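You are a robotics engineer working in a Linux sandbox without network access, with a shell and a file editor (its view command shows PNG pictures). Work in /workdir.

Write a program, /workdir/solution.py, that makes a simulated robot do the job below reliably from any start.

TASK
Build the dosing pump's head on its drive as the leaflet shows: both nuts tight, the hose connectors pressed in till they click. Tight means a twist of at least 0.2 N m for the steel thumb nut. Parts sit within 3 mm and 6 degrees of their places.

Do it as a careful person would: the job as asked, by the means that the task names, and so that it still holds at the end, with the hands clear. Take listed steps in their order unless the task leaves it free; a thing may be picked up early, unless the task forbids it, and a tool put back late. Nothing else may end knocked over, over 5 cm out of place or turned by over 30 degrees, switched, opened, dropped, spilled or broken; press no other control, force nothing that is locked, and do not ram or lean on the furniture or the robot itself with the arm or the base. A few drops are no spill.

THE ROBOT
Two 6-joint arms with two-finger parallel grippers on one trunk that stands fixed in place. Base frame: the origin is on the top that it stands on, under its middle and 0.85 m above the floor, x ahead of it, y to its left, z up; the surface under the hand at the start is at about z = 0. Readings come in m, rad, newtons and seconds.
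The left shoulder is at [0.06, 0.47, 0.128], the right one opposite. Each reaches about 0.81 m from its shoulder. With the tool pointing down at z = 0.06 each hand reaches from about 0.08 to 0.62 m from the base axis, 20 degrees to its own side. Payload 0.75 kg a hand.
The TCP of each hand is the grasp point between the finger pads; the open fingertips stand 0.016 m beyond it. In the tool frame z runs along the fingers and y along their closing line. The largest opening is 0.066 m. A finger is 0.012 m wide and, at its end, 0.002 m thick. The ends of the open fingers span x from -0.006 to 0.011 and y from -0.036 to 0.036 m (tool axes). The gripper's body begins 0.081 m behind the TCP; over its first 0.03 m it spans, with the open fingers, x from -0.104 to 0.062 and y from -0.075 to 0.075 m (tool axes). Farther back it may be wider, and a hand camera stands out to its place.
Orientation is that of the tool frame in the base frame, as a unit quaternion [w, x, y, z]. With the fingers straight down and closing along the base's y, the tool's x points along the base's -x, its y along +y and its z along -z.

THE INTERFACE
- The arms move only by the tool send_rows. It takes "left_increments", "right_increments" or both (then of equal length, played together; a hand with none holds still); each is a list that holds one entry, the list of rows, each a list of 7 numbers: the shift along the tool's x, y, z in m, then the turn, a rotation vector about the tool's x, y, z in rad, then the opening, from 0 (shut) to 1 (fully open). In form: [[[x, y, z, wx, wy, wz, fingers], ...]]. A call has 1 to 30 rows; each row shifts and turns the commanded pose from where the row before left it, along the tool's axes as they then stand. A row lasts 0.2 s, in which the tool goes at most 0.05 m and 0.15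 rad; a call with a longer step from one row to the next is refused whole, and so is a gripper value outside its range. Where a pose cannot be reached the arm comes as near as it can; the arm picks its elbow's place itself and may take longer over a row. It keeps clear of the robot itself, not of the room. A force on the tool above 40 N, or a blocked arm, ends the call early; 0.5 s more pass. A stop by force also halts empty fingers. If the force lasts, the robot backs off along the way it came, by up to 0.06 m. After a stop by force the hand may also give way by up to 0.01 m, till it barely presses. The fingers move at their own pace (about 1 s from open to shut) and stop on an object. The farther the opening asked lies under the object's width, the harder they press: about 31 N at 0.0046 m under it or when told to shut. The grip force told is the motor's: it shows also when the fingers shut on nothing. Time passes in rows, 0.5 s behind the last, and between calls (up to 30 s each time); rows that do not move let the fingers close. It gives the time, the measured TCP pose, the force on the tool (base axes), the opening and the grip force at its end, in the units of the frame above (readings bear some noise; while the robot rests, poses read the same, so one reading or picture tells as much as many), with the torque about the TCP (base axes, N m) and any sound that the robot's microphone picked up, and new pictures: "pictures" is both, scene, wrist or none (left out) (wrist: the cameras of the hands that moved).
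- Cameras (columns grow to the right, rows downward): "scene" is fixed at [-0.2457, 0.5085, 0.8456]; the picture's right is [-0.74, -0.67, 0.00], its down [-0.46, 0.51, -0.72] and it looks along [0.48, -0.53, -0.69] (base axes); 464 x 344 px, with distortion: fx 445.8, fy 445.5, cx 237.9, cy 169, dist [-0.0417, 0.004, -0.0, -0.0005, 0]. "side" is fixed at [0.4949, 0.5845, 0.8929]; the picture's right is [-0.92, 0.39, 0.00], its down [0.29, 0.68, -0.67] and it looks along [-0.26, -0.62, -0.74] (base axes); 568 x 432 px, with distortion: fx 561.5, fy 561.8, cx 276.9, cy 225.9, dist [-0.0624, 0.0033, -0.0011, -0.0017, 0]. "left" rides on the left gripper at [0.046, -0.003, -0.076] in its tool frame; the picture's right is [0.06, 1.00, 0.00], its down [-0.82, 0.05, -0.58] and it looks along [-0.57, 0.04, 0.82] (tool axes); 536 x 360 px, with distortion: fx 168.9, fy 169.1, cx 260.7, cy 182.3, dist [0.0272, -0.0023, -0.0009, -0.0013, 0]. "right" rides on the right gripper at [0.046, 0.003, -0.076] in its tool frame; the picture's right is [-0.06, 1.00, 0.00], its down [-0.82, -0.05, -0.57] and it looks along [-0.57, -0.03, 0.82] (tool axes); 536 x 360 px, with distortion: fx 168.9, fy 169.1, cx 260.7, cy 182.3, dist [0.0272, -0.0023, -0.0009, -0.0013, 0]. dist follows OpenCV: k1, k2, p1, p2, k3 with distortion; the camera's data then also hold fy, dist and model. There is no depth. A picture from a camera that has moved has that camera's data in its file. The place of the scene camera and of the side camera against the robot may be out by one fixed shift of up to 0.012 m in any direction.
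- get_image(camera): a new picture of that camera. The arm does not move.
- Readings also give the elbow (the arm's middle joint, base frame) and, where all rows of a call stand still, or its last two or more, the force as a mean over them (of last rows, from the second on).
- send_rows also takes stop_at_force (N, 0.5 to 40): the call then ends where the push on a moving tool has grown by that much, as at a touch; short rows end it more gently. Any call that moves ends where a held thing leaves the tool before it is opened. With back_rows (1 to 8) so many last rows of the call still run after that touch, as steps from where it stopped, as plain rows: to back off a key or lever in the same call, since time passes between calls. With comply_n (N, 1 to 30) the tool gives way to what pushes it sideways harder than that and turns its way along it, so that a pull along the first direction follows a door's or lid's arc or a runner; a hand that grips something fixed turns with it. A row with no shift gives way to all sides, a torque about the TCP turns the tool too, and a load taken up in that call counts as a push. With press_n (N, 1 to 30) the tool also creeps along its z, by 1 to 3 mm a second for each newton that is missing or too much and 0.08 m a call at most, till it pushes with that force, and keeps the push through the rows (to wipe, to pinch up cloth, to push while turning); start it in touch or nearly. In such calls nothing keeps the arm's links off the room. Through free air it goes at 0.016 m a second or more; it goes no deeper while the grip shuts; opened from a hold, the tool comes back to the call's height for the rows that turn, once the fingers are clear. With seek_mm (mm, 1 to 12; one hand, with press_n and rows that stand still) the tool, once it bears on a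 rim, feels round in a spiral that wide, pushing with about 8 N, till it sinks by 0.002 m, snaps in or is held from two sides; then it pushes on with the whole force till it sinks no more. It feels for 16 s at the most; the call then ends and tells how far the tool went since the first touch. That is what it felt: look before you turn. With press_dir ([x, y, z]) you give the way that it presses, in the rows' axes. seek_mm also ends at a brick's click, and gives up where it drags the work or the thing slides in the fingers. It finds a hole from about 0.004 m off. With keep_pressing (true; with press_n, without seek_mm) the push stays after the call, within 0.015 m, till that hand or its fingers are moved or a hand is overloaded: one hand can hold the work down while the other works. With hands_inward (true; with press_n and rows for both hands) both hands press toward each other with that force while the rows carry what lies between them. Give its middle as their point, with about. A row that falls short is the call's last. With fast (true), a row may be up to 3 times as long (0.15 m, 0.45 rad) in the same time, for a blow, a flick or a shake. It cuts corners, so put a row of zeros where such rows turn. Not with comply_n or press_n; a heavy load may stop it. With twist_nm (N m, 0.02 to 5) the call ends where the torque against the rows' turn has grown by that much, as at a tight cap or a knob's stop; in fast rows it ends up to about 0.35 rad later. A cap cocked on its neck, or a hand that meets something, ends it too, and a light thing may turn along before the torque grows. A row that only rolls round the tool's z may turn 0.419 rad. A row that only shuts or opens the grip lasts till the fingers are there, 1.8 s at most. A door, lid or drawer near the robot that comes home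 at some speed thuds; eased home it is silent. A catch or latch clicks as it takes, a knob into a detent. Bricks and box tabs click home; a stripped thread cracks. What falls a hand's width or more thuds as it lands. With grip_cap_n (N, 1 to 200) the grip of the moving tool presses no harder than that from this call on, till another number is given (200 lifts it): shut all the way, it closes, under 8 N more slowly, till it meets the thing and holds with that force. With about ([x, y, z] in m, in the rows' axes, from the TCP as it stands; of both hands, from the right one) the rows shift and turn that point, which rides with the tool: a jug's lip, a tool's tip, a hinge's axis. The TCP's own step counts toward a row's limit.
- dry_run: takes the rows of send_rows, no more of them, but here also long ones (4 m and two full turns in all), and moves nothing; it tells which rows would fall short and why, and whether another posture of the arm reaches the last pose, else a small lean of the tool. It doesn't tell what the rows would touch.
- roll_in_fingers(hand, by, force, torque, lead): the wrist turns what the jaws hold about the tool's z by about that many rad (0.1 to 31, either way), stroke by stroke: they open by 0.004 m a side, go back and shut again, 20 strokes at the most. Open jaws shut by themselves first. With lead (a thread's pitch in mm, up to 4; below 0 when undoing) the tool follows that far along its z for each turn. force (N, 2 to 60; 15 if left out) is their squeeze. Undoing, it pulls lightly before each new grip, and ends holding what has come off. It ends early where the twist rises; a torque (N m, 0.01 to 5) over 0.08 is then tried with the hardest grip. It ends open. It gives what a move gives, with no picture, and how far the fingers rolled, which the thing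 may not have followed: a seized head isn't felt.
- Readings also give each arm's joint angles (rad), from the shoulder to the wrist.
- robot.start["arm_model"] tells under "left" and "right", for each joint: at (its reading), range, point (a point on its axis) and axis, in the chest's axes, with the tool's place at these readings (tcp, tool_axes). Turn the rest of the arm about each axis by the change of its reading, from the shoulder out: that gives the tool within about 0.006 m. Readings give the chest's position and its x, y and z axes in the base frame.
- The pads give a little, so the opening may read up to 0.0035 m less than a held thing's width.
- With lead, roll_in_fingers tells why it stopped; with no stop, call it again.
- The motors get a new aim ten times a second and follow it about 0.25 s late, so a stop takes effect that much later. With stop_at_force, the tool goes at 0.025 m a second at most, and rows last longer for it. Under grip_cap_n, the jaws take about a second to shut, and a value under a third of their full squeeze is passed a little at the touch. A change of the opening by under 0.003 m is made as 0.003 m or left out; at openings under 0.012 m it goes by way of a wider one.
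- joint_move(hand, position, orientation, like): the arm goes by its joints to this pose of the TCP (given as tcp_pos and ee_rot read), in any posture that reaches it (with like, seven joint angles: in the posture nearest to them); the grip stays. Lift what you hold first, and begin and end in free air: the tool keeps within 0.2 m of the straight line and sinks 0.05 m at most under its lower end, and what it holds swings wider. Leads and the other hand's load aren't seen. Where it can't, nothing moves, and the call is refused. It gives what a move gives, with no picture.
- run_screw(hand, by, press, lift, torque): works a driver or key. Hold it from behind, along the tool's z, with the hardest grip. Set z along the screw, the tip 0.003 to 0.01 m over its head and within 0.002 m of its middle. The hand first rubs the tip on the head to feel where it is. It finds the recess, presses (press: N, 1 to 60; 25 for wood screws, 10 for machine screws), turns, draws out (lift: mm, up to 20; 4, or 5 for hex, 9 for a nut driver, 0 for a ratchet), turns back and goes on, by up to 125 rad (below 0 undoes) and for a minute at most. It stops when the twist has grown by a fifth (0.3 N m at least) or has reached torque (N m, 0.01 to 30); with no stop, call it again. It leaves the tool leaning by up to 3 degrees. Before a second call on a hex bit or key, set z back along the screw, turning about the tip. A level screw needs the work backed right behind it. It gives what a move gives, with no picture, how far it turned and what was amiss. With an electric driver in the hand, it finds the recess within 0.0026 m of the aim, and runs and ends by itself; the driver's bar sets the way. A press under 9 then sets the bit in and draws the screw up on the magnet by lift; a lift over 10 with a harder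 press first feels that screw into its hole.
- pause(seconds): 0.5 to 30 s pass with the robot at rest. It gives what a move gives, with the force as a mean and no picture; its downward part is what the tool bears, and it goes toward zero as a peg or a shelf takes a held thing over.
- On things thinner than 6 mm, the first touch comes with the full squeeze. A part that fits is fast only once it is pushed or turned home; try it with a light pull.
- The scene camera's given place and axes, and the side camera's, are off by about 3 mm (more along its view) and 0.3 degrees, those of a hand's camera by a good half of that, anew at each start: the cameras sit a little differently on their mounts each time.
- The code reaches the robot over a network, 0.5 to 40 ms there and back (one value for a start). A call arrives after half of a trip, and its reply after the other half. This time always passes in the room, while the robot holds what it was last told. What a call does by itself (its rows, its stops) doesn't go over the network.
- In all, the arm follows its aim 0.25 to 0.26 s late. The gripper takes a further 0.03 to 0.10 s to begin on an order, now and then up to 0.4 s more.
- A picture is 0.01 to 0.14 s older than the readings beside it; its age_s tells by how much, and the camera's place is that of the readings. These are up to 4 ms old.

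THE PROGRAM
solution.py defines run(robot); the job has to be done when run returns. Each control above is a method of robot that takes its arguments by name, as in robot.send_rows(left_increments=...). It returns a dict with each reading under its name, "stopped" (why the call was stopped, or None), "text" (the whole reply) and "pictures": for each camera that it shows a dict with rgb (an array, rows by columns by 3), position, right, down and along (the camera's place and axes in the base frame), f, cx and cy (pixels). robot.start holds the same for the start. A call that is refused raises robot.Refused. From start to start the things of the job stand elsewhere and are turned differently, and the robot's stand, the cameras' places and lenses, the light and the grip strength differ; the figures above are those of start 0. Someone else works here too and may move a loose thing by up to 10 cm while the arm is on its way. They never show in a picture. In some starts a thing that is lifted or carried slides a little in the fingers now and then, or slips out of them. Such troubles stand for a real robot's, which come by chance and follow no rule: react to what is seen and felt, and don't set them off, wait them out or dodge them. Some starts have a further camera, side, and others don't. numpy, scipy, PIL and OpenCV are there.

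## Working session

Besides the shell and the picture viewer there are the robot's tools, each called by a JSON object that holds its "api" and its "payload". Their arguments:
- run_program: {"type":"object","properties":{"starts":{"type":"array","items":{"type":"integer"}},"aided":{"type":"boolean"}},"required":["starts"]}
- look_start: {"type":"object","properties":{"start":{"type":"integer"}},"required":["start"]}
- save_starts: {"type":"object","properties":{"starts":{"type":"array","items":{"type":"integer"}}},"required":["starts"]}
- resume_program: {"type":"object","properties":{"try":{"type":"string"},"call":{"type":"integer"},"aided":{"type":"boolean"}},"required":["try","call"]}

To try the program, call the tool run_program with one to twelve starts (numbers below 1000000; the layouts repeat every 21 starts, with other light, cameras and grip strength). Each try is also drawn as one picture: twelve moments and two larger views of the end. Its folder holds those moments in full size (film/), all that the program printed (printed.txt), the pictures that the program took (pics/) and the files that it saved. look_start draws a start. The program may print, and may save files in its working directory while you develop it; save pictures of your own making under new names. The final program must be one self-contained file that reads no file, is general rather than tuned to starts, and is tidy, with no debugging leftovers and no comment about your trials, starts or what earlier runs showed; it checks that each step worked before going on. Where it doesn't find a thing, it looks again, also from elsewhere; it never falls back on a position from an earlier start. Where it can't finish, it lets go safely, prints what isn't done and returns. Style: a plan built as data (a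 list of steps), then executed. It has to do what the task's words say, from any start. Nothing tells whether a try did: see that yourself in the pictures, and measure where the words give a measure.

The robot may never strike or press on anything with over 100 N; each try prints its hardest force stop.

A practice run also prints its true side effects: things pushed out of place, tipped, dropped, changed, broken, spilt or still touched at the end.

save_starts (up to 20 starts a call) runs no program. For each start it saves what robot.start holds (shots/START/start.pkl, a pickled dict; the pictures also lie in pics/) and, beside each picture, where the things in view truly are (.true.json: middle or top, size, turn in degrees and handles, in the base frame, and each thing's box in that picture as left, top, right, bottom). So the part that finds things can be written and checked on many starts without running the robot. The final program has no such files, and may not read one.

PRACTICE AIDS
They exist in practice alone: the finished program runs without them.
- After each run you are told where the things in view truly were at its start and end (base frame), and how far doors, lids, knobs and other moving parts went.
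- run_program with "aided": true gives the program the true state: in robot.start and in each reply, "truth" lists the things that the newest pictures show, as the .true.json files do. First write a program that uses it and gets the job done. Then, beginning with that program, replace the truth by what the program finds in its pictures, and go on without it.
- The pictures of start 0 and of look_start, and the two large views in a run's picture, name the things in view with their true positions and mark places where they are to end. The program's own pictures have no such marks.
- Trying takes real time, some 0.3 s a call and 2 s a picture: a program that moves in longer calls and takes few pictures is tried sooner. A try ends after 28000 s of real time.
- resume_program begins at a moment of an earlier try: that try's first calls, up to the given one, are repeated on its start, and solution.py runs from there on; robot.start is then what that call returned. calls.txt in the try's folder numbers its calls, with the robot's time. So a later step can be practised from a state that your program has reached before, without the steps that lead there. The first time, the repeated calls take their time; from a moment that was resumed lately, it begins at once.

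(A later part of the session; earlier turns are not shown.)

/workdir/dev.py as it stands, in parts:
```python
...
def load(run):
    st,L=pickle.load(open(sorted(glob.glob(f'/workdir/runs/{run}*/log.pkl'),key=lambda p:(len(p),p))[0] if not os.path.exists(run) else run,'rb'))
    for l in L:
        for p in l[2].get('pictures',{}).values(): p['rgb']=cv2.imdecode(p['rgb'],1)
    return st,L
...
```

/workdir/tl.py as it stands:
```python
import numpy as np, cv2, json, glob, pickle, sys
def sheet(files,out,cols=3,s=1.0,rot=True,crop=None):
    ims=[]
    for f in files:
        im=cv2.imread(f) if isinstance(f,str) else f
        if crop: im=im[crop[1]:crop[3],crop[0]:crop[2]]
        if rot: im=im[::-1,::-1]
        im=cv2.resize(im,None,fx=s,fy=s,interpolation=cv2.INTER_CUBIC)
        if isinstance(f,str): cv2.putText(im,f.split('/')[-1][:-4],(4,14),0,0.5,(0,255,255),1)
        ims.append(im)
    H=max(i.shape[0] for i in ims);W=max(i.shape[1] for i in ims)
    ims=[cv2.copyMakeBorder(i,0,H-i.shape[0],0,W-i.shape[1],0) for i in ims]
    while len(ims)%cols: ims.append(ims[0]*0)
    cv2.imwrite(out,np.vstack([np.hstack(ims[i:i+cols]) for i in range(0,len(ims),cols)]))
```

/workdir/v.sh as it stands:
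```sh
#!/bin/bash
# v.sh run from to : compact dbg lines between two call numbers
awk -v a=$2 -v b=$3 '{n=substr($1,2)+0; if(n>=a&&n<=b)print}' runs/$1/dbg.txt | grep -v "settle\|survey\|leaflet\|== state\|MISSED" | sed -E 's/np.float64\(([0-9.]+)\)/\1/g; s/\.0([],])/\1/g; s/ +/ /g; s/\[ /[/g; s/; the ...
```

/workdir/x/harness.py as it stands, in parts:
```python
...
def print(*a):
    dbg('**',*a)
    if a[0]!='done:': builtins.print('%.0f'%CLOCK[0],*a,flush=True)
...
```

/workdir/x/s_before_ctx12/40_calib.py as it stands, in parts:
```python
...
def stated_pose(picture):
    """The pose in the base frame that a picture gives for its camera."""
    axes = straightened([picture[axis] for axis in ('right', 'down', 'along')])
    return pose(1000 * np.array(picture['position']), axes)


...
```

View /workdir/v/a.png

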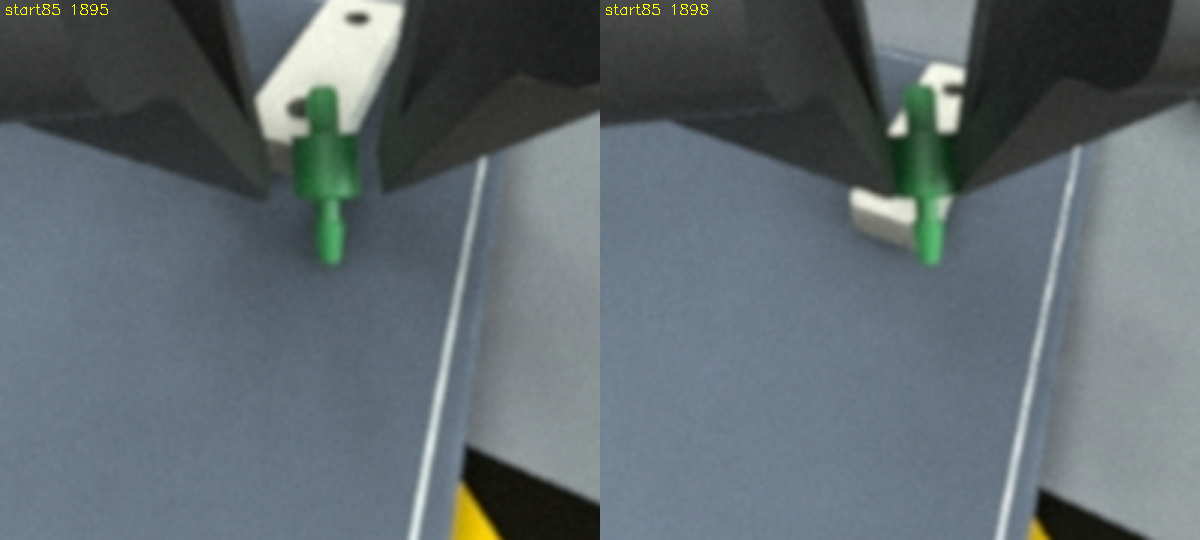

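```bash
cd /workdir && cat > t40.py <<'E'
"""t40.py run... : wrist pictures just before the disc is picked (final-build runs)"""
import sys,glob,json,re,numpy as np,cv2
rows=[]
for run in sys.argv[1:]:
    fs=sorted(glob.glob(f'runs/{run}/pics/*_right.json')+glob.glob(f'runs/{run}/pics/*_left.json'),key=lambda f:int(f.split('/')[-1].split('_')[0]))
    out=[]
    for f in fs:
        im=cv2.imread(f[:-5]+'.png'); c=json.load(open(f))
        hsv=cv2.cvtColor(im,cv2.COLOR_BGR2HSV)
        red=(((hsv[...,0]<6)|(hsv[...,0]>172))&(hsv[...,1]>140)&(hsv[...,2]>60))
        blue=((hsv[...,0]>103)&(hsv[...,0]<125)&(hsv[...,1]>150)&(hsv[...,2]>50))
        out.append((f,red[60:260,150:380].sum(),blue[60:260,150:380].sum(),c['position'][2]))
    k=next(i for i,o in enumerate(out) if i>65 and o[1]>1500)
    before=[i for i in range(k) if out[i][2]>100]
    ims=[]
    for i in [before[-2],before[-1],k+6]:
        im=cv2.imread(out[i][0][:-5]+'.png')[::-1,::-1][120:340,160:380]
        im=cv2.resize(im,None,fx=1.9,fy=1.9,interpolation=cv2.INTER_CUBIC); cv2.putText(im,run[-8:]+' '+out[i][0].split('/')[-1][:-5],(4,14),0,.5,(0,255,255),1); ims.append(im)
    rows.append(np.hstack(ims))
cv2.imwrite('v/a.png',np.vstack(rows))
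E
rm v/a.png; python3 t40.py 034_start210 034_start211 034_start220 && echo ok
```

```text
ok
```

View /workdir/v/a.png

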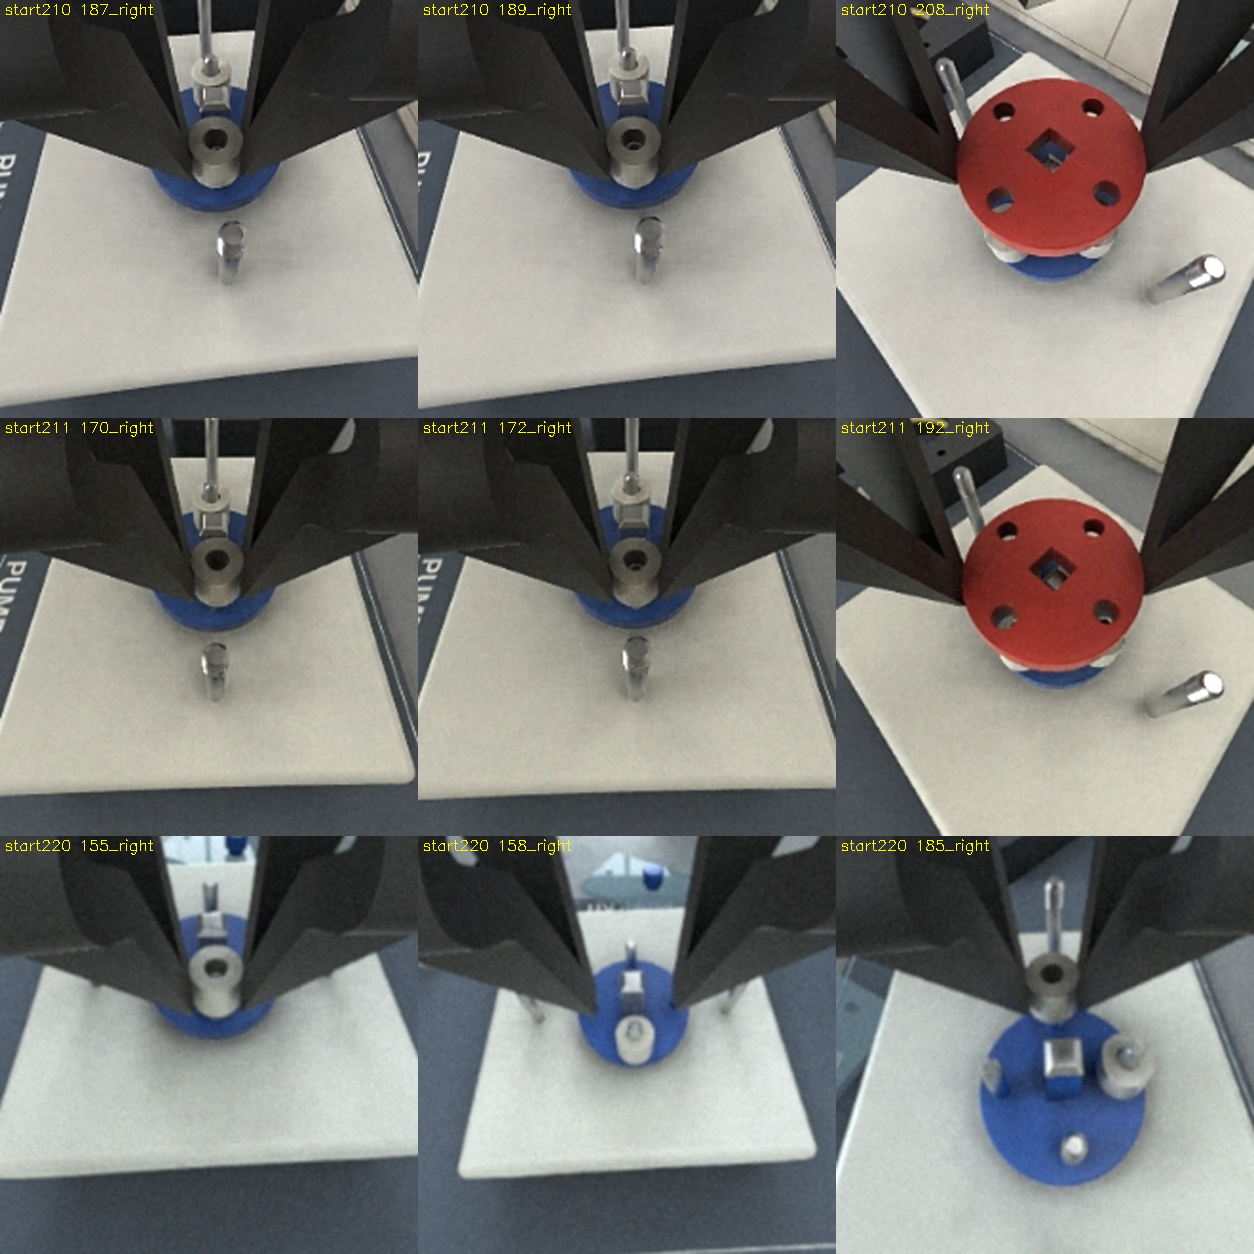

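```bash
cd /workdir && cat > t41.py <<'E'
"""t41.py run:lo-hi ... : all wrist pictures in a range of call numbers (final-build runs) -> v/a.png"""
import sys,glob,numpy as np,cv2
ims=[]
for a in sys.argv[1:]:
    run,r=a.split(':'); lo,hi=map(int,r.split('-'))
    for f in sorted(glob.glob(f'runs/{run}/pics/*_right.png')+glob.glob(f'runs/{run}/pics/*_left.png'),key=lambda f:int(f.split('/')[-1].split('_')[0])):
        if lo<=int(f.split('/')[-1].split('_')[0])<=hi:
            im=cv2.imread(f)[::-1,::-1][110:330,160:380]
            im=cv2.resize(im,None,fx=1.15,fy=1.15,interpolation=cv2.INTER_CUBIC); cv2.putText(im,run[-3:]+' '+f.split('/')[-1][:-4],(4,14),0,.5,(0,255,255),1); ims.append(im)
while len(ims)%5: ims.append(0*ims[0])
cv2.imwrite('v/a.png',np.vstack([np.hstack(ims[i:i+5]) for i in range(0,len(ims),5)]))
E
python3 t41.py 034_start210:190-193 034_start210:205-207 034_start211:173-176 034_start211:188-191 034_start220:222-262 && echo ok
```

```text
ok
```

View /workdir/v/a.png

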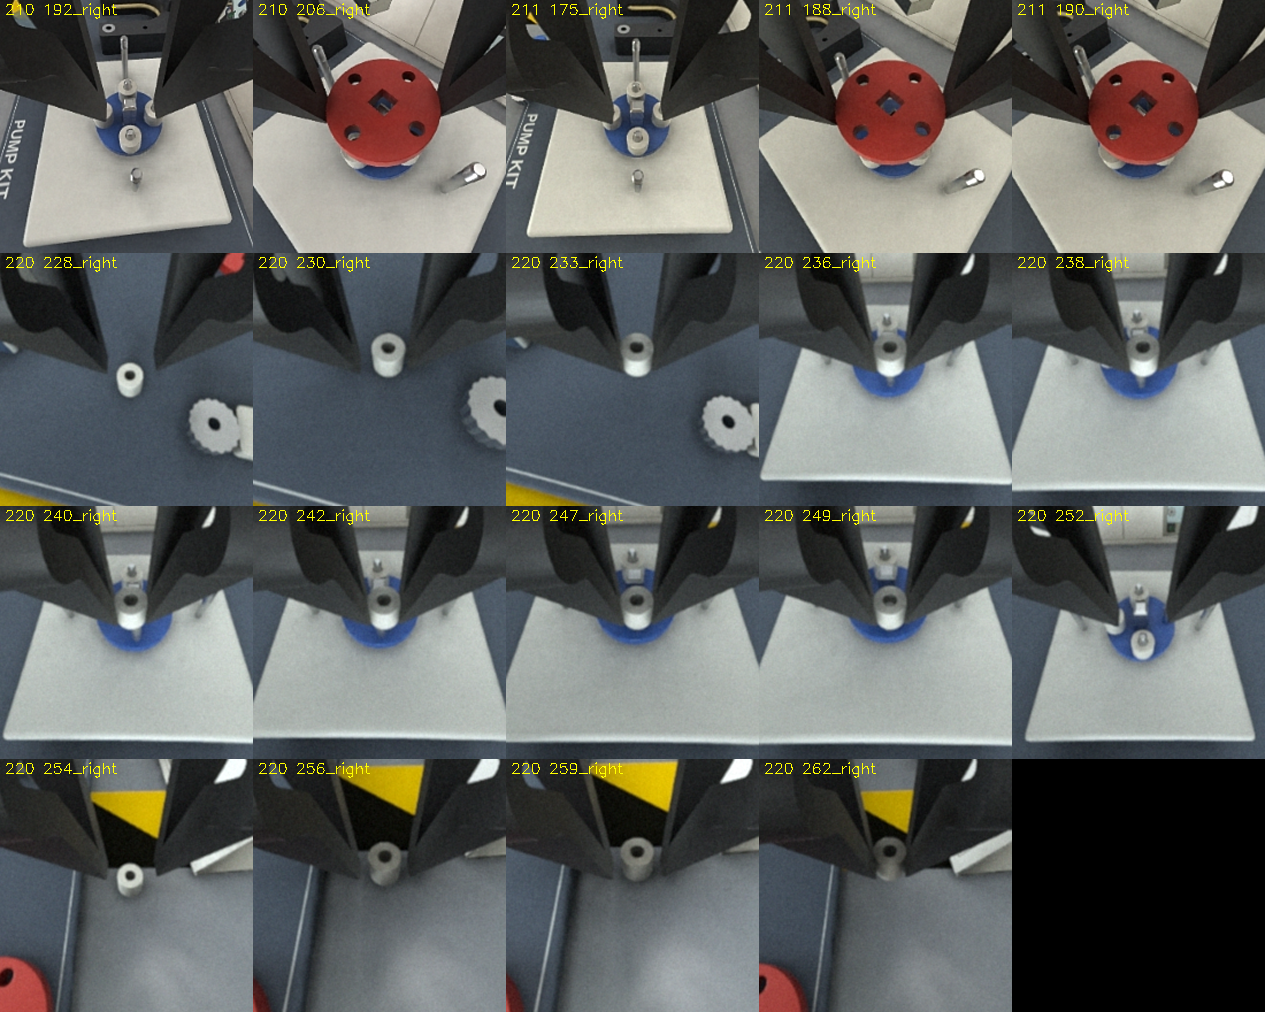

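```bash
cd /workdir && python3 t41.py 034_start220:264-305 && echo ok; grep -n "" runs/034_start217/calls.txt | sed -n '1,3p'; cat runs/034_start217/printed.txt
```

```text
ok
1:1 0.0 s get_image
2:2 2.5 s send_rows
3:3 6.0 s send_rows
done: rotor on the shaft
done: roller 1 on its pin
done: roller 2 on its pin
done: roller 3 on its pin
done: roller 4 on its pin
done: disc on the pins
setback: the right arm was stopped (stopped in row 8 (right hand): the force on the tool passed its limit at 42 N (the readings are from after the stop); the commanded pose is now the measured one)
done: cassette on the studs
done: cover on the studs
done: nut 1 on its stud
done: nut 1 tight
done: nut 2 on its stud
done: nut 2 tight
done: connector 1 pressed in
done: connector 2 pressed in
```

View /workdir/v/a.png

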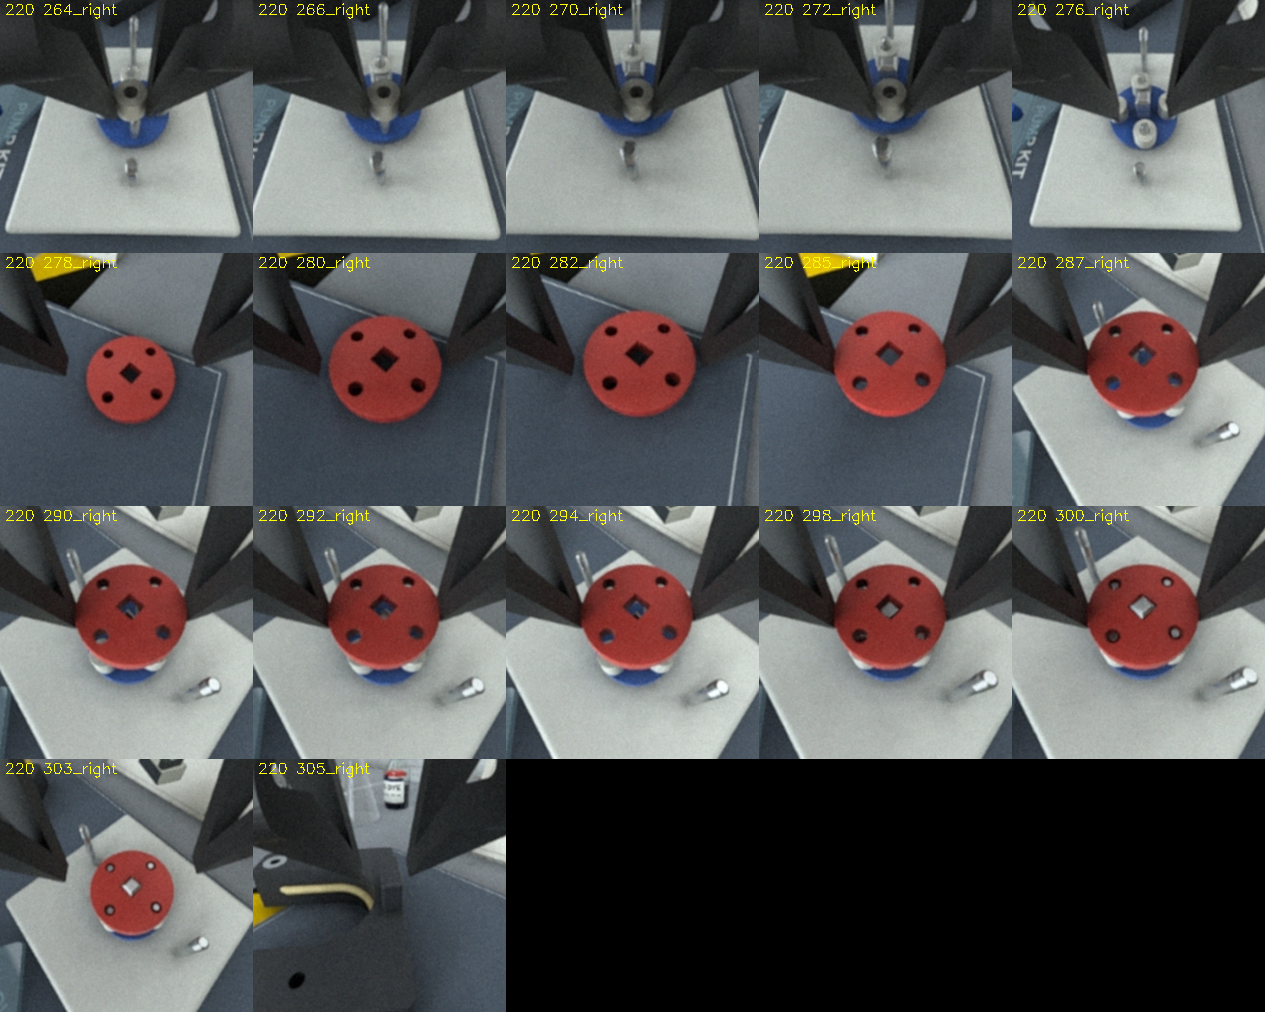

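```bash
cd /workdir && grep -v "get_image\|send_rows$" runs/034_start217/calls.txt | head; python3 - <<'E'
import glob,json
L=[l.split() for l in open('/workdir/runs/034_start217/calls.txt')]
prev=0
for l in L:
    t=float(l[1])
    if t-prev>12: print('gap',l,prev)
    prev=t
for f in sorted(glob.glob('/workdir/runs/034_start217/pics/*_right.json')+glob.glob('/workdir/runs/034_start217/pics/*_left.json'),key=lambda f:int(f.split('/')[-1].split('_')[0])):
    n=int(f.split('/')[-1].split('_')[0])
    if 205<n<300: print(n,L[n-1][1],f[-10:-5],json.load(open(f))['position'])
E
ls runs/034_start217/film
```

```text
58 95.3 s dry_run
59 95.9 s dry_run
60 99.8 s dry_run
61 99.8 s dry_run
62 99.8 s dry_run
63 100.0 s dry_run
64 100.8 s dry_run
65 100.9 s dry_run
66 100.9 s dry_run
67 100.9 s dry_run
gap ['34', '66.4', 's', 'send_rows'] 33.9
gap ['304', '394.0', 's', 'send_rows'] 359.8
207 245.7 right [0.2957, -0.1204, 0.2195]
209 246.7 right [0.298, -0.1236, 0.2092]
211 247.7 right [0.2944, -0.1208, 0.2086]
214 249.6 right [0.2986, -0.1235, 0.2091]
218 252.0 right [0.2961, -0.1224, 0.1974]
220 253.8 right [0.2946, -0.1212, 0.1933]
223 256.1 right [0.2933, -0.1214, 0.2337]
227 258.1 _left [0.314, 0.1256, 0.1754]
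229 259.4 _left [0.3152, 0.1294, 0.142]
231 261.0 _left [0.3149, 0.1261, 0.1444]
233 269.9 _left [0.3152, 0.1286, 0.1413]
235 271.5 _left [0.3146, 0.1268, 0.1433]
237 272.5 _left [0.3178, 0.1279, 0.147]
239 273.5 _left [0.3148, 0.1282, 0.1427]
242 274.5 _left [0.3147, 0.1284, 0.169]
244 275.6 _left [0.2572, 0.0992, 0.1551]
246 276.6 _left [0.2646, 0.1011, 0.1497]
249 279.2 _left [0.2607, 0.1021, 0.1459]
251 288.5 _left [0.2611, 0.1006, 0.1495]
253 289.8 _left [0.26, 0.1025, 0.1446]
256 291.0 _left [0.26, 0.1032, 0.1866]
260 294.9 right [0.2843, 0.084, 0.187]
262 296.1 right [0.2796, 0.0862, 0.1629]
264 299.9 right [0.283, 0.0849, 0.1535]
266 308.3 right [0.2775, 0.0871, 0.1515]
268 312.5 right [0.2823, 0.0855, 0.1584]
270 314.8 right [0.2768, 0.0881, 0.1556]
272 323.3 right [0.2811, 0.0863, 0.152]
275 328.0 right [0.2813, 0.0863, 0.1779]
279 332.6 right [0.3753, -0.1229, 0.2821]
281 334.6 right [0.3741, -0.1128, 0.2839]
283 337.5 right [0.3753, -0.1126, 0.2825]
285 339.6 right [0.3746, -0.113, 0.2816]
289 344.7 right [0.3767, -0.1126, 0.2724]
292 351.4 right [0.3694, -0.114, 0.2993]
00_0s.png
01_18s.png
02_85s.png
03_117s.png
04_177s.png
05_229s.png
06_326s.png
07_439s.png
08_606s.png
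09_748s.png
10_974s.png
11_1040s.png
```

```bash
cd /workdir && cat s/50_arm.py; sed -n 286,363p s/70_job.py
```

```text
# ------------------------------------------------------------------------------------ motion

ROW_SHIFT, ROW_TURN = 45.0, 0.135      # what a row covers at full speed
FRICTION = np.array([3.7, 9.6, 8.0, 3.3, 3.9, 3.7]) * 1e-3      # lag at which a joint begins to turn
WAIST_LIMIT = 1.34                     # turned farther inward, the arm would meet the robot's body
FOLDED = 2.2                           # with the elbow bent farther, the hand may meet the arm's foot
STIFFNESS = np.array([45, 265, 230, 40, 60, 7]) * 1e3           # N mm per rad of lag
DRY = [0]  #D


def top_speed(q):
    """The longest row. As the elbow straightens, the joints' drag reads as an ever greater force on the tool."""
    return ROW_SHIFT * np.clip((q[2] - .4) / .8, .25, 1)


def row(twist, T):
    """The six numbers of a row that moves a tool with the pose T by the twist."""
    return np.r_[twist[:3] @ T[:3, :3] / 1000, twist[3:] @ T[:3, :3]].tolist()


class Arm:
    """One arm. Its joints rest short of their aims by friction and weight: the lag. Each move
    adds the lag that is to be expected, and corrects that figure by where the joints came to rest."""

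    def __init__(self, robot, hand, calibration):
        self.robot, self.hand, self.calibration = robot, hand, calibration
        self.chain = calibration.chains[hand]
        self.handedness = np.sign(self.chain.axes[5] @ self.chain.home[:3, 2])
        self.reply = robot.start
        self.lag = self._play(self.q)[0]
        self.asked_opening = min(self.opening, FULL_OPENING)

    def reading(self, name):
        return self.reply[f'{self.hand}_{name}']

    @property
    def q(self):
        return np.array(self.reading('joint angles'))[JOINTS]

    @property
    def opening(self):
        return 1000 * self.reading('opening')

    @property
    def grip(self):
        """The last number of a row."""
        return float(np.clip(self.asked_opening / FULL_OPENING, 0, 1))

    @property
    def tool(self):
        return self.tool_at(self.q)

    def tool_at(self, q):
        return self.calibration.links(self.hand, q)[0]

    def solve(self, goal, near=None, margin=.1):
        """Joint readings that reach the goal with some margin left in every joint, or None."""
        q = self.calibration.readings(self.hand, goal, near)
        if q is None or (q < self.chain.limits[:, 0] + margin).any() or (q > self.chain.limits[:, 1] - margin).any():
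            return None
        return q if q[0] < WAIST_LIMIT - .17 * margin and q[2] > .28 + margin and q[4] > .1 + margin else None

    def _play(self, q):
        """The middle and the half width of the band in which each joint's lag lies."""
        lever = self.chain.levers(q)
        middle = np.array([0, 1 - 40 * lever[1], -8.3, -100 * lever[3], -90 * lever[4], 0]) * 1e-3
        return middle, FRICTION + np.array([0, .03 * (lever[1] - .35), 0, 0, 0, 0])

    def stays_clear(self, path):
        """Asks the robot whether the arm stays clear of itself along the path, with a little to spare."""
        if max(q[2] for q in path) < FOLDED:
            return True
        postures = [self.q + self.lag] + [q + [0, 0, .03, 0, 0, 0] for q in path[::-int(np.ceil(len(path) / 30))][::-1]]
        poses = [self.chain.forward(q)[0] for q in postures]
        rows = [[*row(twist_to(a, b), a), self.grip] for a, b in zip(poses, poses[1:])]
        DRY[0] += 1  #D
        try:
            return 'fall short' not in self.robot.dry_run(**{self.hand + '_increments': [rows]})['text']
        except self.robot.Refused:
            return True

    def line(self, goal, speed=ROW_SHIFT, start=None):
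        """The joint readings, row by row, of a straight move."""
        q = self.q if start is None else start
        T, path = self.tool_at(q), []
        twist = twist_to(T, goal)
        count = int(np.ceil(max(length(twist[:3]) / min(speed, top_speed(q)), length(twist[3:]) / ROW_TURN, 1)))
        for share in np.arange(1, count + 1) / count:
            q = self.calibration.readings(self.hand, nudged(T, share * twist), q)
            if q is None:
                raise Failed('a pose is out of reach')
            path.append(q)
        return path

    def sweep(self, goal, start):
        """The joint readings, row by row, of a move on which the joints turn together."""
        postures = np.linspace(start, goal, 9)
        poses = [self.chain.forward(q)[0] for q in postures]
        twists = [twist_to(a, b) for a, b in zip(poses, poses[1:])]
        rows = np.cumsum([0] + [max(length(twist[:3]) / top_speed((a + b) / 2), length(twist[3:]) / ROW_TURN, 1e-6)
                                for twist, a, b in zip(twists, postures, postures[1:])])
        marks = np.linspace(0, rows[-1], int(np.ceil(rows[-1])) + 1)[1:]
        return [start + share * (goal - start) for share in np.interp(marks, rows, np.linspace(0, 1, 9))]

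    def follow(self, path, opening=None, touching=False):
        """Runs along the path and comes gently to rest; touching says that something may hold it up."""
        if opening is not None:
            self.asked_opening = opening
        last = path[-1] - ([self.q] + path)[-2]
        if abs(last).max() > .02:
            path = path[:-1] + [path[-1] - .4 * last, path[-1] - .1 * last, path[-1]]
        else:
            path = path + path[-1:]
        start = q = self.q
        middle, band = self._play(q)
        side = np.clip((self.lag - middle) / band, -1, 1)
        aims = [q + self.lag]
        for goal in path:
            side = np.clip(side + (goal - q) / 5e-4, -1, 1)
            middle, band = self._play(goal)
            aims.append(goal + middle + side * band)
            q = goal
        rows = self._rows([self.chain.forward(aim)[0] for aim in aims])
        for first in range(0, len(rows), 30):
            self.send(rows[first:first + 30])
        self.lag = aims[-1] - self.q
        if not touching:
            if self.reading('force')[2] > 27:
                raise Failed(f'the {self.hand} hand has come down on something')
            slid = (abs(self.q - start) > 4e-3) & (abs(side) == 1)
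            usual = np.where(slid, middle + side * band, np.clip(self.lag, middle - band, middle + band))
            self.lag += .7 * (usual - self.lag)

    def _rows(self, aims):
        rows = []
        for a, b in zip(aims, aims[1:]):
            twist = twist_to(a, b)
            count = int(np.ceil(max(length(twist[:3]) / 49.5, length(twist[3:]) / .149, 1)))
            rows += [row(twist / count, nudged(a, share * twist)) for share in np.arange(count) / count]
        return rows

    def send(self, rows, **options):
        rows = [[*map(float, move), self.grip] for move in rows]
        try:
            self.reply = self.robot.send_rows(**{self.hand + '_increments': [rows]}, pictures='none', **options)
        except self.robot.Refused as refusal:
            raise Failed(f'a move of the {self.hand} arm was refused ({refusal})') from refusal
        if self.reply['stopped'] or 'out of reach' in self.reply['text']:
            self.lag = np.zeros(6)
            if not (options and 'torque' in str(self.reply['stopped'])):
                raise Failed(f'the {self.hand} arm was stopped ({self.reply["stopped"] or "out of reach"})')

    def go(self, goal, speed=ROW_SHIFT, **options):
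        self.follow(self.line(goal, speed), **options)

    def press(self, goal, force):
        """Aims the joints so that the fingertips, if they are held up at the goal, push straight down."""
        q = self.line(goal)[-1]
        T, axes, points = self.chain.forward(q)
        torques = -force * joint_twists(axes, points, T[:3, 3] + 15 * T[:3, 2])[2]
        aims = np.linspace(self.q + self.lag, q + self._play(q)[0] + torques / STIFFNESS, 4 if force > 3 else 2)
        self.send(self._rows([self.chain.forward(aim)[0] for aim in aims]) + [[0] * 6] * 2 * (force > 3))
        self.lag = aims[-1] - self.q

    @property
    def spin(self):
        """How far the wrist is rolled about the tool's z."""
        return self.handedness * self.q[5]

    def rolled(self, goal, spin):
        """The goal pose, turned about the tool's z until the wrist has this spin."""
        q = self.calibration.readings(self.hand, goal)
        if q is None:
            raise Failed('a pose is out of reach')
        return self.tool_at(np.r_[q[:5], self.handedness * spin])

    def roll(self, by, step, **options):
        """Rolls the wrist alone about the tool's z, in 28 rows at most, and tells how far it went."""
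        start = self.q
        amount = by + np.sign(by) * FRICTION[5] - self.handedness * self.lag[5]
        count = max(int(np.ceil(abs(amount) / step)), 1)
        self.send([[0, 0, 0, 0, 0, amount / count]] * min(count, 28) + [[0] * 6] * 2, **options)
        if not self.reply['stopped']:
            self.lag += start - self.q
            self.lag[5] += self.handedness * amount * min(28 / count, 1)
        return self.handedness * (self.q[5] - start[5])

    def set_fingers(self, opening):
        self.asked_opening = opening
        self.send([[0] * 6])

    def shoot(self):
        return Shot(self.hand, self.robot.get_image(camera=self.hand)['pictures'][self.hand], self.q, self.opening)
        load, part = self.load, self.load.part
        if load.arm.opening < load.handle.width - 4:
            raise Failed(f'the {part.kind} slipped out of the fingers')
        view = self.look(load.arm, holder)
        axes, centre = np.kron(np.eye(2), view.tool[:3, :3]), np.array(load.handle.centre, float)
        start, blockers = view.tool @ load.hold, self.blockers(part)

        def fit_within(prior, down=0, along=0, pitch=0):
            slide = np.r_[along * view.tool[:3, 0] - down * Z, pitch * view.tool[:3, 1]]
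            guess = nudged(start @ pose(centre), slide) @ pose(-centre)
            return fit_shape(part.shape, start, [view], prior, (5, 3, 2, 1.5), blockers, centre, guess)

        fit = fit_within(axes @ spread([1.2, .5, .8], [.03, .05, .04]) @ axes.T)
        change = axes.T @ twist_to(start @ pose(centre), fit.T @ pose(centre))
        displaced = length(change[[0, 2]]) > 1.3 or abs(change[4]) > 4 * DEG
        dbg('   load', view.score, getattr(view, 'note', ''), f'fit {fit.score:.2f}/{fit.count}', change[:3], change[3:] / DEG, 'at', fit.T[:3, 3], true_of(self, part, fit.T))  #D
        if displaced or fit.score < .55:
            prior = axes @ spread([2, .7, 1], [.04, .25, .05]) @ axes.T + spread([0, 0, 6], [0] * 3)
            slid = max((fit_within(prior, *slide) for slide in SLIDES), key=lambda fit: fit.score)
            e = axes.T @ twist_to(start @ pose(centre), slid.T @ pose(centre)); dbg(f'     slid {slid.score:.2f}', e[:3], round(e[4] / DEG), true_of(self, part, slid.T))  #D
            if slid.seen and slid.score > fit.score + (-.02 if displaced else .12):
                fit, first = slid, True
        if fit.score < .25:
            raise Failed(f'the {part.kind} does not lie in the fingers as it should')
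        if first:
            load.hold = inverse(view.tool) @ fit.T
        part.T = fit.T

    # Moving

    def travel(self, arm, goal, opening=None, then=None):
        """Takes the tool to the goal through free air, with the other arm out of the way."""
        self.park(*(other for other in self.arms.values() if other is not arm))
        self._travel(arm, goal, opening, then)

    def _travel(self, arm, goal, opening=None, then=None):
        q = arm.solve(goal, margin=.03)
        if q is None:
            raise Failed('a pose is out of reach')
        held = self.load.part if self.load and self.load.arm is arm else None
        load = apply(self.load.hold, held.shape.skin) if held else np.zeros((0, 3))
        path = plan_travel(arm, q, opening or arm.opening, self.bodies(held), load)
        arm.follow(path + ([] if then is None else arm.line(then, 15, q)), opening)

    def park(self, *arms):
        for arm in arms:
            goal = self.calibration.base @ PARKED[arm.hand]
            if length((goal - arm.tool)[:3, 3]) > 40:
                self._travel(arm, goal)

    def tool_for(self, goal):
        """The pose of the tool that gives the held part the goal pose; a round part may stay turned as it is."""
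        part = self.load.part
        if part.kind in ROUND:
            goal = pose(goal[:3, 3], swing(part.T[:3, 2], goal[:3, 2]) @ part.T[:3, :3])
        return goal @ inverse(part.T) @ self.load.arm.tool

    def take(self, part, transfer):
        """Grips the part. Returns False, with empty fingers, if it turns out to lie otherwise."""
        arm, handle, expected = transfer.arm, transfer.handle, part.T
        grip = part.T @ transfer.grip
        self.travel(arm, shifted(grip, -APPROACH * grip[:3, 2]), handle.opening)
        view = self.look(arm)
        if not self.refit(part, view, 4):
            self.refuted.append(Part(part.kind, part.T))
            self.search_near(part, view)
            return False
        if part.kind in ROUND:
            part.T = pose(part.place, swing(expected[:3, 2], part.T[:3, 2]) @ expected[:3, :3])
        change = twist_to(expected, part.T)
        if length(change[:3]) > 8 or length(change[3:]) > 15 * DEG:
            return False
        back = 0
        for _ in range(6):
            arm.go(nudged(arm.tool, twist_to(view.tool, part.T @ transfer.grip @ pose(-back * Z))), 15)
            view = self.look(arm)
            self.refit(part, view, 1)
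            miss = (inverse(view.tool) @ part.T @ transfer.grip)[:3, 3]
```

```bash
cd /workdir && sed -n 272,312p runs/034_start217/calls.txt; python3 - <<'E'
import glob,numpy as np,cv2
ims=[]
for n in (275,279,281,283,285,289,292):
    f=glob.glob(f'/workdir/runs/034_start217/pics/{n}_*.png')[0]
    im=cv2.imread(f)[::-1,::-1].copy(); im=cv2.resize(im,None,fx=.8,fy=.8); cv2.putText(im,str(n),(4,14),0,.5,(0,255,255),1); ims.append(im)
fs=sorted(glob.glob('/workdir/runs/034_start217/pics/*_right.png'),key=lambda f:int(f.split('/')[-1].split('_')[0]))
for f in [f for f in fs if int(f.split('/')[-1].split('_')[0])>292][:2]:
    im=cv2.imread(f)[::-1,::-1].copy(); im=cv2.resize(im,None,fx=.8,fy=.8); cv2.putText(im,f[-13:],(4,14),0,.5,(0,255,255),1); ims.append(im)
cv2.imwrite('/workdir/v/a.png',np.vstack([np.hstack(ims[i:i+3]) for i in range(0,9,3)]))
E
```

```text
272 323.3 s send_rows
273 326.2 s send_rows
274 326.2 s get_image
275 328.0 s send_rows
276 328.0 s get_image
277 330.2 s send_rows
278 330.2 s get_image
279 332.6 s send_rows
280 332.6 s get_image
281 334.6 s send_rows
282 334.6 s get_image
283 337.5 s send_rows
284 339.6 s send_rows
285 339.6 s get_image
286 342.5 s send_rows
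287 342.6 s get_image
288 344.7 s send_rows
289 344.7 s get_image
290 348.9 s send_rows
291 348.9 s get_image
292 351.4 s send_rows
293 351.4 s get_image
294 353.2 s send_rows
295 353.2 s get_image
296 354.8 s send_rows
297 354.8 s get_image
298 356.4 s send_rows
299 356.4 s get_image
300 358.2 s send_rows
301 358.2 s get_image
302 359.8 s send_rows
303 359.8 s get_image
304 394.0 s send_rows
305 394.0 s get_image
306 395.6 s send_rows
307 395.6 s get_image
308 396.6 s send_rows
309 396.6 s get_image
310 397.6 s send_rows
311 397.6 s get_image
312 398.6 s send_rows
```

View /workdir/v/a.png

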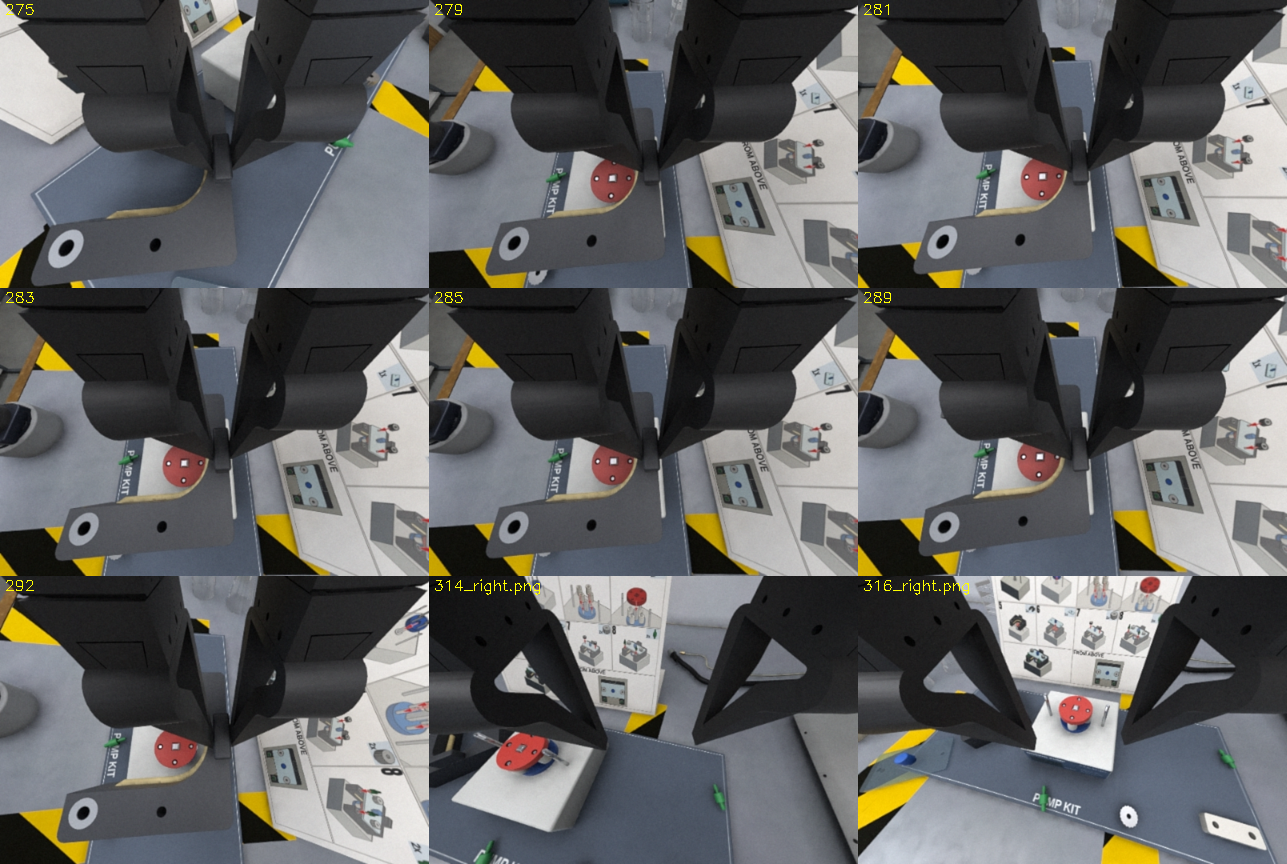

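```bash
cd /workdir && cat t17.py dev.py | head -80; cat build.py; ./v.sh 033_start109 330 470 170 | head -90
```

```text
from dev import *
run,a,b=sys.argv[1],int(sys.argv[2]),int(sys.argv[3]); names=sys.argv[4:]
st,L=load(run); last=None
for i in range(a-1,b):
    t=L[i][2].get('truth')
    if not t: continue
    t=t['things'] if isinstance(t,dict) else t
    s=' | '.join('%s %s %s/%s'%(x['name'][-5:],(np.array(x['centre'])*1000).round().astype(int),x['yaw'],x.get('tilt')) for x in t if any(n in x['name'] for n in names) and (x['centre'][2]>.06 or 'low' in names))
    if s!=last: print(i+1,s)
    last=s
"""dev helpers: loads the solution's modules as one namespace"""
import glob,pickle,json,sys,time,os
import numpy as np, cv2
from tl import sheet
np.set_printoptions(precision=2,suppress=True,linewidth=200)
for _f in sorted(glob.glob('/workdir/s/[0-9]*.py')): exec(compile(open(_f).read(),_f,'exec'))
def dbg(*a): print(*[round(x,2) if isinstance(x,float) else x for x in a])
def overlay(view,items,s=2,crop=None,label=''):
    im=cv2.resize(view.image[:,:,2::-1].clip(0,255).astype(np.uint8),None,fx=s,fy=s,interpolation=cv2.INTER_CUBIC)
    for i,(shape,T) in enumerate(items):
        m=view.match(shape,T,[b for j,b in enumerate(items) if j!=i],2)
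        if not m: continue
        P,px,n,w=m; uv=view.project(apply(T,P)); r=((px-uv)*n).sum(1)
        for u,ok in zip((uv+.5)*s-.5,(abs(r)<.8)&(w>.3)): cv2.circle(im,(int(round(u[0])),int(round(u[1]))),int(s>=3),(0,255,0) if ok else (0,0,255),-1)
    if crop is not None:
        u=view.project(np.array(crop[0],float))*s; im=cv2.getRectSubPix(im,(crop[1],crop[2]),(float(u[0]),float(u[1])))
    im=im[::-1,::-1].copy(); cv2.putText(im,label,(4,14),0,.5,(0,255,255),1); return im
def load(run):
    st,L=pickle.load(open(sorted(glob.glob(f'/workdir/runs/{run}*/log.pkl'),key=lambda p:(len(p),p))[0] if not os.path.exists(run) else run,'rb'))
    for l in L:
        for p in l[2].get('pictures',{}).values(): p['rgb']=cv2.imdecode(p['rgb'],1)
    return st,L
def pics(run,idx,crop=(170,130,370,290),s=2.6,cols=3,out='v/a.png'):
    st,L=load(run); ims=[]
    for i in idx:
        while not L[i-1][2].get('pictures'): i-=1
        im=list(L[i-1][2]['pictures'].values())[0]['rgb'][::-1,::-1,::-1]
        if crop: im=im[crop[1]:crop[3],crop[0]:crop[2]]
        im=cv2.resize(im,None,fx=s,fy=s,interpolation=cv2.INTER_CUBIC); cv2.putText(im,str(i),(4,14),0,.5,(0,255,255),1); ims.append(im)
    sheet(ims,out,cols,1,rot=False)
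"""python3 build.py final | dev [NAME=value ...]"""
import glob,sys
src=''.join(open(f).read() for f in sorted(glob.glob('/workdir/s/[0-9]*.py')))
if sys.argv[1]=='final': src=''.join(l for l in src.splitlines(True) if not l.rstrip().endswith('#D'))
else: src+=open('/workdir/x/harness.py').read()+''.join(a+'\n' for a in sys.argv[2:])
compile(src,'solution.py','exec'); open('/workdir/solution.py','w').write(src); print(len(src.splitlines()),'lines')
[333 334] drive 0.96 0.71/241 [0.7 -0.1] -0.39
[333 334] centre 0.8 h0.78/201 [1.3 -0.1 -41.9] [1. 0.5] -0.13
[335 336] drive 0.87 0.58/222 [0.6 0.7] -0.19
[335 336] centre 0.69 h0.65/179 [0.2 0.1 -0.7] [1. 0.5] -0.13
[338 342] stroke 2 2.85 24.1 [0.12, -0.08, 0.04] [-0.5, -0.8, -2.4] False
[342 348] drive 0.97 0.74/236 [0.6 -0.1] -0.36
[342 348] centre 0.81 h0.78/201 [0. 0.8 -43.4] [1. 0.5] -0.13
[344 350] drive 0.91 0.67/179 [0.9 0.1] -0.2
[344 350] centre 0.72 h0.69/179 [-0.5 0.6 0.2] [1. 0.5] -0.13
[347 356] stroke 3 2.85 24.1 [0.03, 0.26, 0.03] [2.2, 2.1, -1.3] False
[351 362] drive 0.95 0.77/234 [0.8 0.1] -0.39
[351 362] centre 0.79 h0.76/200 [0.4 0.9 -42.2] [1. 0.5] -0.13
[353 364] drive 0.89 0.65/226 [0.5 0.3] -0.37
[353 364] centre 0.71 h0.66/180 [-0.7 0.6 -1.5] [1. 0.5] -0.13
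[356 370] stroke 4 2.85 24.1 [-0.05, 0.26, 0.01] [1.8, 1.3, 1.3] False
[360 376] drive 0.93 0.79/238 [0.7 0.4] -0.34
[360 376] centre 0.79 h0.76/205 [-0.3 0. -44.7] [1. 0.5] -0.13
[362 378] drive 0.91 0.70/223 [0.9 0.3] -0.23
[362 378] centre 0.72 h0.68/178 [-1.5 0.5 -0.3] [1. 0.5] -0.13
[364 379] drive 0.91 0.70/225 [0.9 0.1] -0.32
[364 379] centre 0.73 h0.67/180 [0.4 -0.6 0.5] [1. 0.5] -0.13
[367 385] stroke 5 2.84 24.5 [-0.1, 0.34, 0.03] [3.1, 3.4, 1.3] False
[371 392] drive 0.94 0.85/243 [0.9 0.4] -0.18
[371 392] centre 0.81 h0.80/203 [0.4 -0.5 -42.5] [1. 0.5] -0.13
[373 393] drive 0.87 0.72/225 [1. 0.7] -0.24
[373 393] centre 0.7 h0.65/180 [0.7 -0.8 1.2] [1. 0.5] -0.13
[376 401] !! stopped in row 23 (right hand): the torque grew by the amount asked
[376 401] stroke 6 1.66 24.8 [0.13, -0.04, -0.19] [-1.8, -0.5, -0.5] True
[379 404] drive 0.98 0.82/214 [0.7 -0.2] -0.35
[379 404] centre 0.81 h0.76/171 [-1.7 -1.4 -45.1] [1. 0.5] -0.13
[381 406] drive 0.94 0.75/184 [0.6 0.1] -0.21
[381 406] centre 0.75 h0.70/140 [0.8 -0.8 -2. ] [1. 0.5] -0.13
[383 407] drive 0.93 0.75/183 [0.7 0.3] -0.19
[383 407] centre 0.75 h0.69/139 [-0.8 0.4 -0.1] [1. 0.5] -0.13
[388 414] wring 0.32 0.32 0.13 0.02
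[388 414] stroke 7 1.98 24.8 [0.31, -0.19, 0.13] [-1.3, -2.1, -0.4] True
[391 416] drive 0.94 0.80/202 [0.7 -0.3] -0.17
[391 416] centre 0.77 h0.76/158 [-0.4 0.3 -40.7] [1. 0.5] -0.13
[393 418] drive 0.93 0.71/194 [0.9 0.3] -0.16
[393 418] centre 0.69 h0.64/151 [0.6 0.1 -1.1] [1. 0.5] -0.13
[398 425] wring 0.06 0.38 0.4 0.04
[398 425] stroke 8 2.31 24.1 [0.32, -0.03, 0.4] [-1.1, -3.4, -3.3] True
[401 428] drive 0.89 0.80/192 [1.1 -0.3] -0.48
[401 428] centre 0.79 h0.74/149 [0.6 0. -42.4] [1.1 -0.3] -0.48
[403 430] drive 0.81 0.69/178 [1.2 -0. ] -0.39
[403 430] centre 0.64 h0.58/135 [-0.2 0.8 1.1] [1.1 -0.3] -0.48
[408 437] wring 0.3 0.2 0.09 0.01
[408 437] stroke 9 2.66 24.5 [-0.14, 0.34, 0.09] [4.4, 2.6, 3.3] True
[412 443] drive 0.96 0.84/235 [0.9 -0.1] -0.19
[412 443] centre 0.8 h0.75/195 [1.6 3. -42.1] [1.1 -0.3] -0.48
[414 445] drive 0.9 0.75/217 [0.9 0.1] -0.3
[414 445] centre 0.71 h0.67/172 [-0.9 1.2 -0. ] [1.1 -0.3] -0.48
[416 446] drive 0.89 0.76/222 [1.1 0.5] -0.23
[416 446] centre 0.71 h0.67/177 [-0.1 -0.5 1.2] [1.1 -0.3] -0.48
[421 453] wring 0.38 0.23 0.3 0.03
[421 453] stroke 10 -2.52 23.8 [0.33, -0.19, 0.3] [2.7, 0.4, 0.1] True
[424 456] drive 0.94 0.80/275 [1.1 -1. ] -0.81
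[424 456] on seat nut 0.90/56@122.4 0.87/56@123.7 0.37/56@129.3 0.41/56@134.7 [0.5 -49.4 122.4] 0.02
[424 456] ** done: nut 1 tight
[434 456] == route nut 2 on its stud [-153.6 59.8 11.6] [('right', 7.7, [50, -135, 16], 45), ('right', 2.5, [1, 49, 129], 0)] dry 55
[436 463] refit 1.0 0.85/62 0.51/71 0.58/72 [-0.1 0.6 0.1] [-0.1 0.4 -0.7]
[438 465] refit 1.0 0.85/66 [0. -0.1 0.1] [0.2 0.2 0.1]
[438 465] grip miss [-2.2 0.1 1.7] 3.6 TRUE-est [-0.3 -1.3 -0.9] tilt 41/40
[440 466] refit 0.99 0.82/66 [0.1 -0. 0.1] [0.2 -0.1 0.1]
[440 466] grip miss [1.4 1.2 0.1] -0.4 TRUE-est [-0.4 -1.3 -1. ] tilt 41/40
[441 467] gripped 24.1 32.9
[443 469] load 1.0 fit 0.88/45 [-0.2 0.1 -0.3] [0.1 -0.6 -0.2] at [-153.4 62.2 40.8] TRUE-est [0.4 -1.2 -0.8] tilt 41/40
[443 469] tight way 1.83 4 [19, 21]
[445 475] load 0.82 fit 0.89/45 [0.1 0. -0.2] [0. 0.1 -0.1] at [53.6 -137.4 29.2] TRUE-est [0.4 -1.6 1.8] tilt 1/1
[447 476] load 0.86 fit 0.87/44 [0.2 -0. -0.3] [-0. 0. 0.1] at [50.6 -136.4 19.3] TRUE-est [-0.6 -1.6 1.7] tilt 1/0
[449 477] load 0.83 fit 0.86/44 [0.1 -0. -0.2] [-0. 0.1 0.1] at [49.8 -135.2 18.9] TRUE-est [0.2 -1.8 2.1] tilt 1/0
[451 478] load 0.87 fit 0.94/38 [0. -0. -0.2] [-0.1 -0.1 0.1] at [48.9 -134.7 15.9] TRUE-est [0.1 -1.3 2.1] tilt 1/0
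[454 481] refit 0.8 0.87/60 [0.9 -1.7 -0.4] [-0. 0. -0.]
[454 481] == route nut 2 on its stud [49.8 -136.4 15.6] [('right', 2.5, [1, 49, 129], 0)] dry 55
[456 486] refit 0.95 0.86/56 0.57/62 0.59/72 [-0.2 0.2 -0.1] [0. -0. -0.]
[458 487] refit 0.11 0.81/57 [-1.3 0.1 -0.1] [-0.1 0. 0. ]
[458 487] grip miss [0.4 0.6 -0.2] 3.3 TRUE-est [0.6 0.1 0.6] tilt 0/0
[459 488] gripped 24.1 33.3
[461 490] load 0.86 fit 0.73/36 [-0.4 0.1 -0.1] [0. 0.5 0. ] at [48.7 -137. 45.3] TRUE-est [-0.7 0. 0.7] tilt 0/1
[463 493] load 0.81 h0.79/146 fit 0.75/36 [-0. -0. 0.] [-0.2 0.3 0. ] at [-1.6 52.5 152.8] TRUE-est [-1.4 -1.5 0.2] tilt 1/0
[465 495] load 0.78 h0.70/145 fit 0.81/35 [-0.2 0. 0. ] [0.3 -0.1 -0. ] at [1.1 48.8 132.5] TRUE-est [-1.1 -1.8 0.5] tilt 0/0
[466 496] stage 3 [8.8, 10.9, 2.5] [0.1 0. -2.7]
[467 497] stage 5.2 [7.5, 11.7, 1.6] [0.1 -0. -4.2]
[468 498] stage 7.5 [8.1, 12.6, 4.5] [0.2 0.2 -5.9]
[469 498] load 0.8 h0.74/148 fit 0.84/36 [-0.1 -0. 0. ] [0. 0.4 0. ] at [1.6 49.2 128.9] TRUE-est [-0.6 -1.2 0.1] tilt 0/0
[469 498] tap [0. 0.] sunk 5.12 off [0.1 0.4] [8.1, 12.6, 4.5]
```

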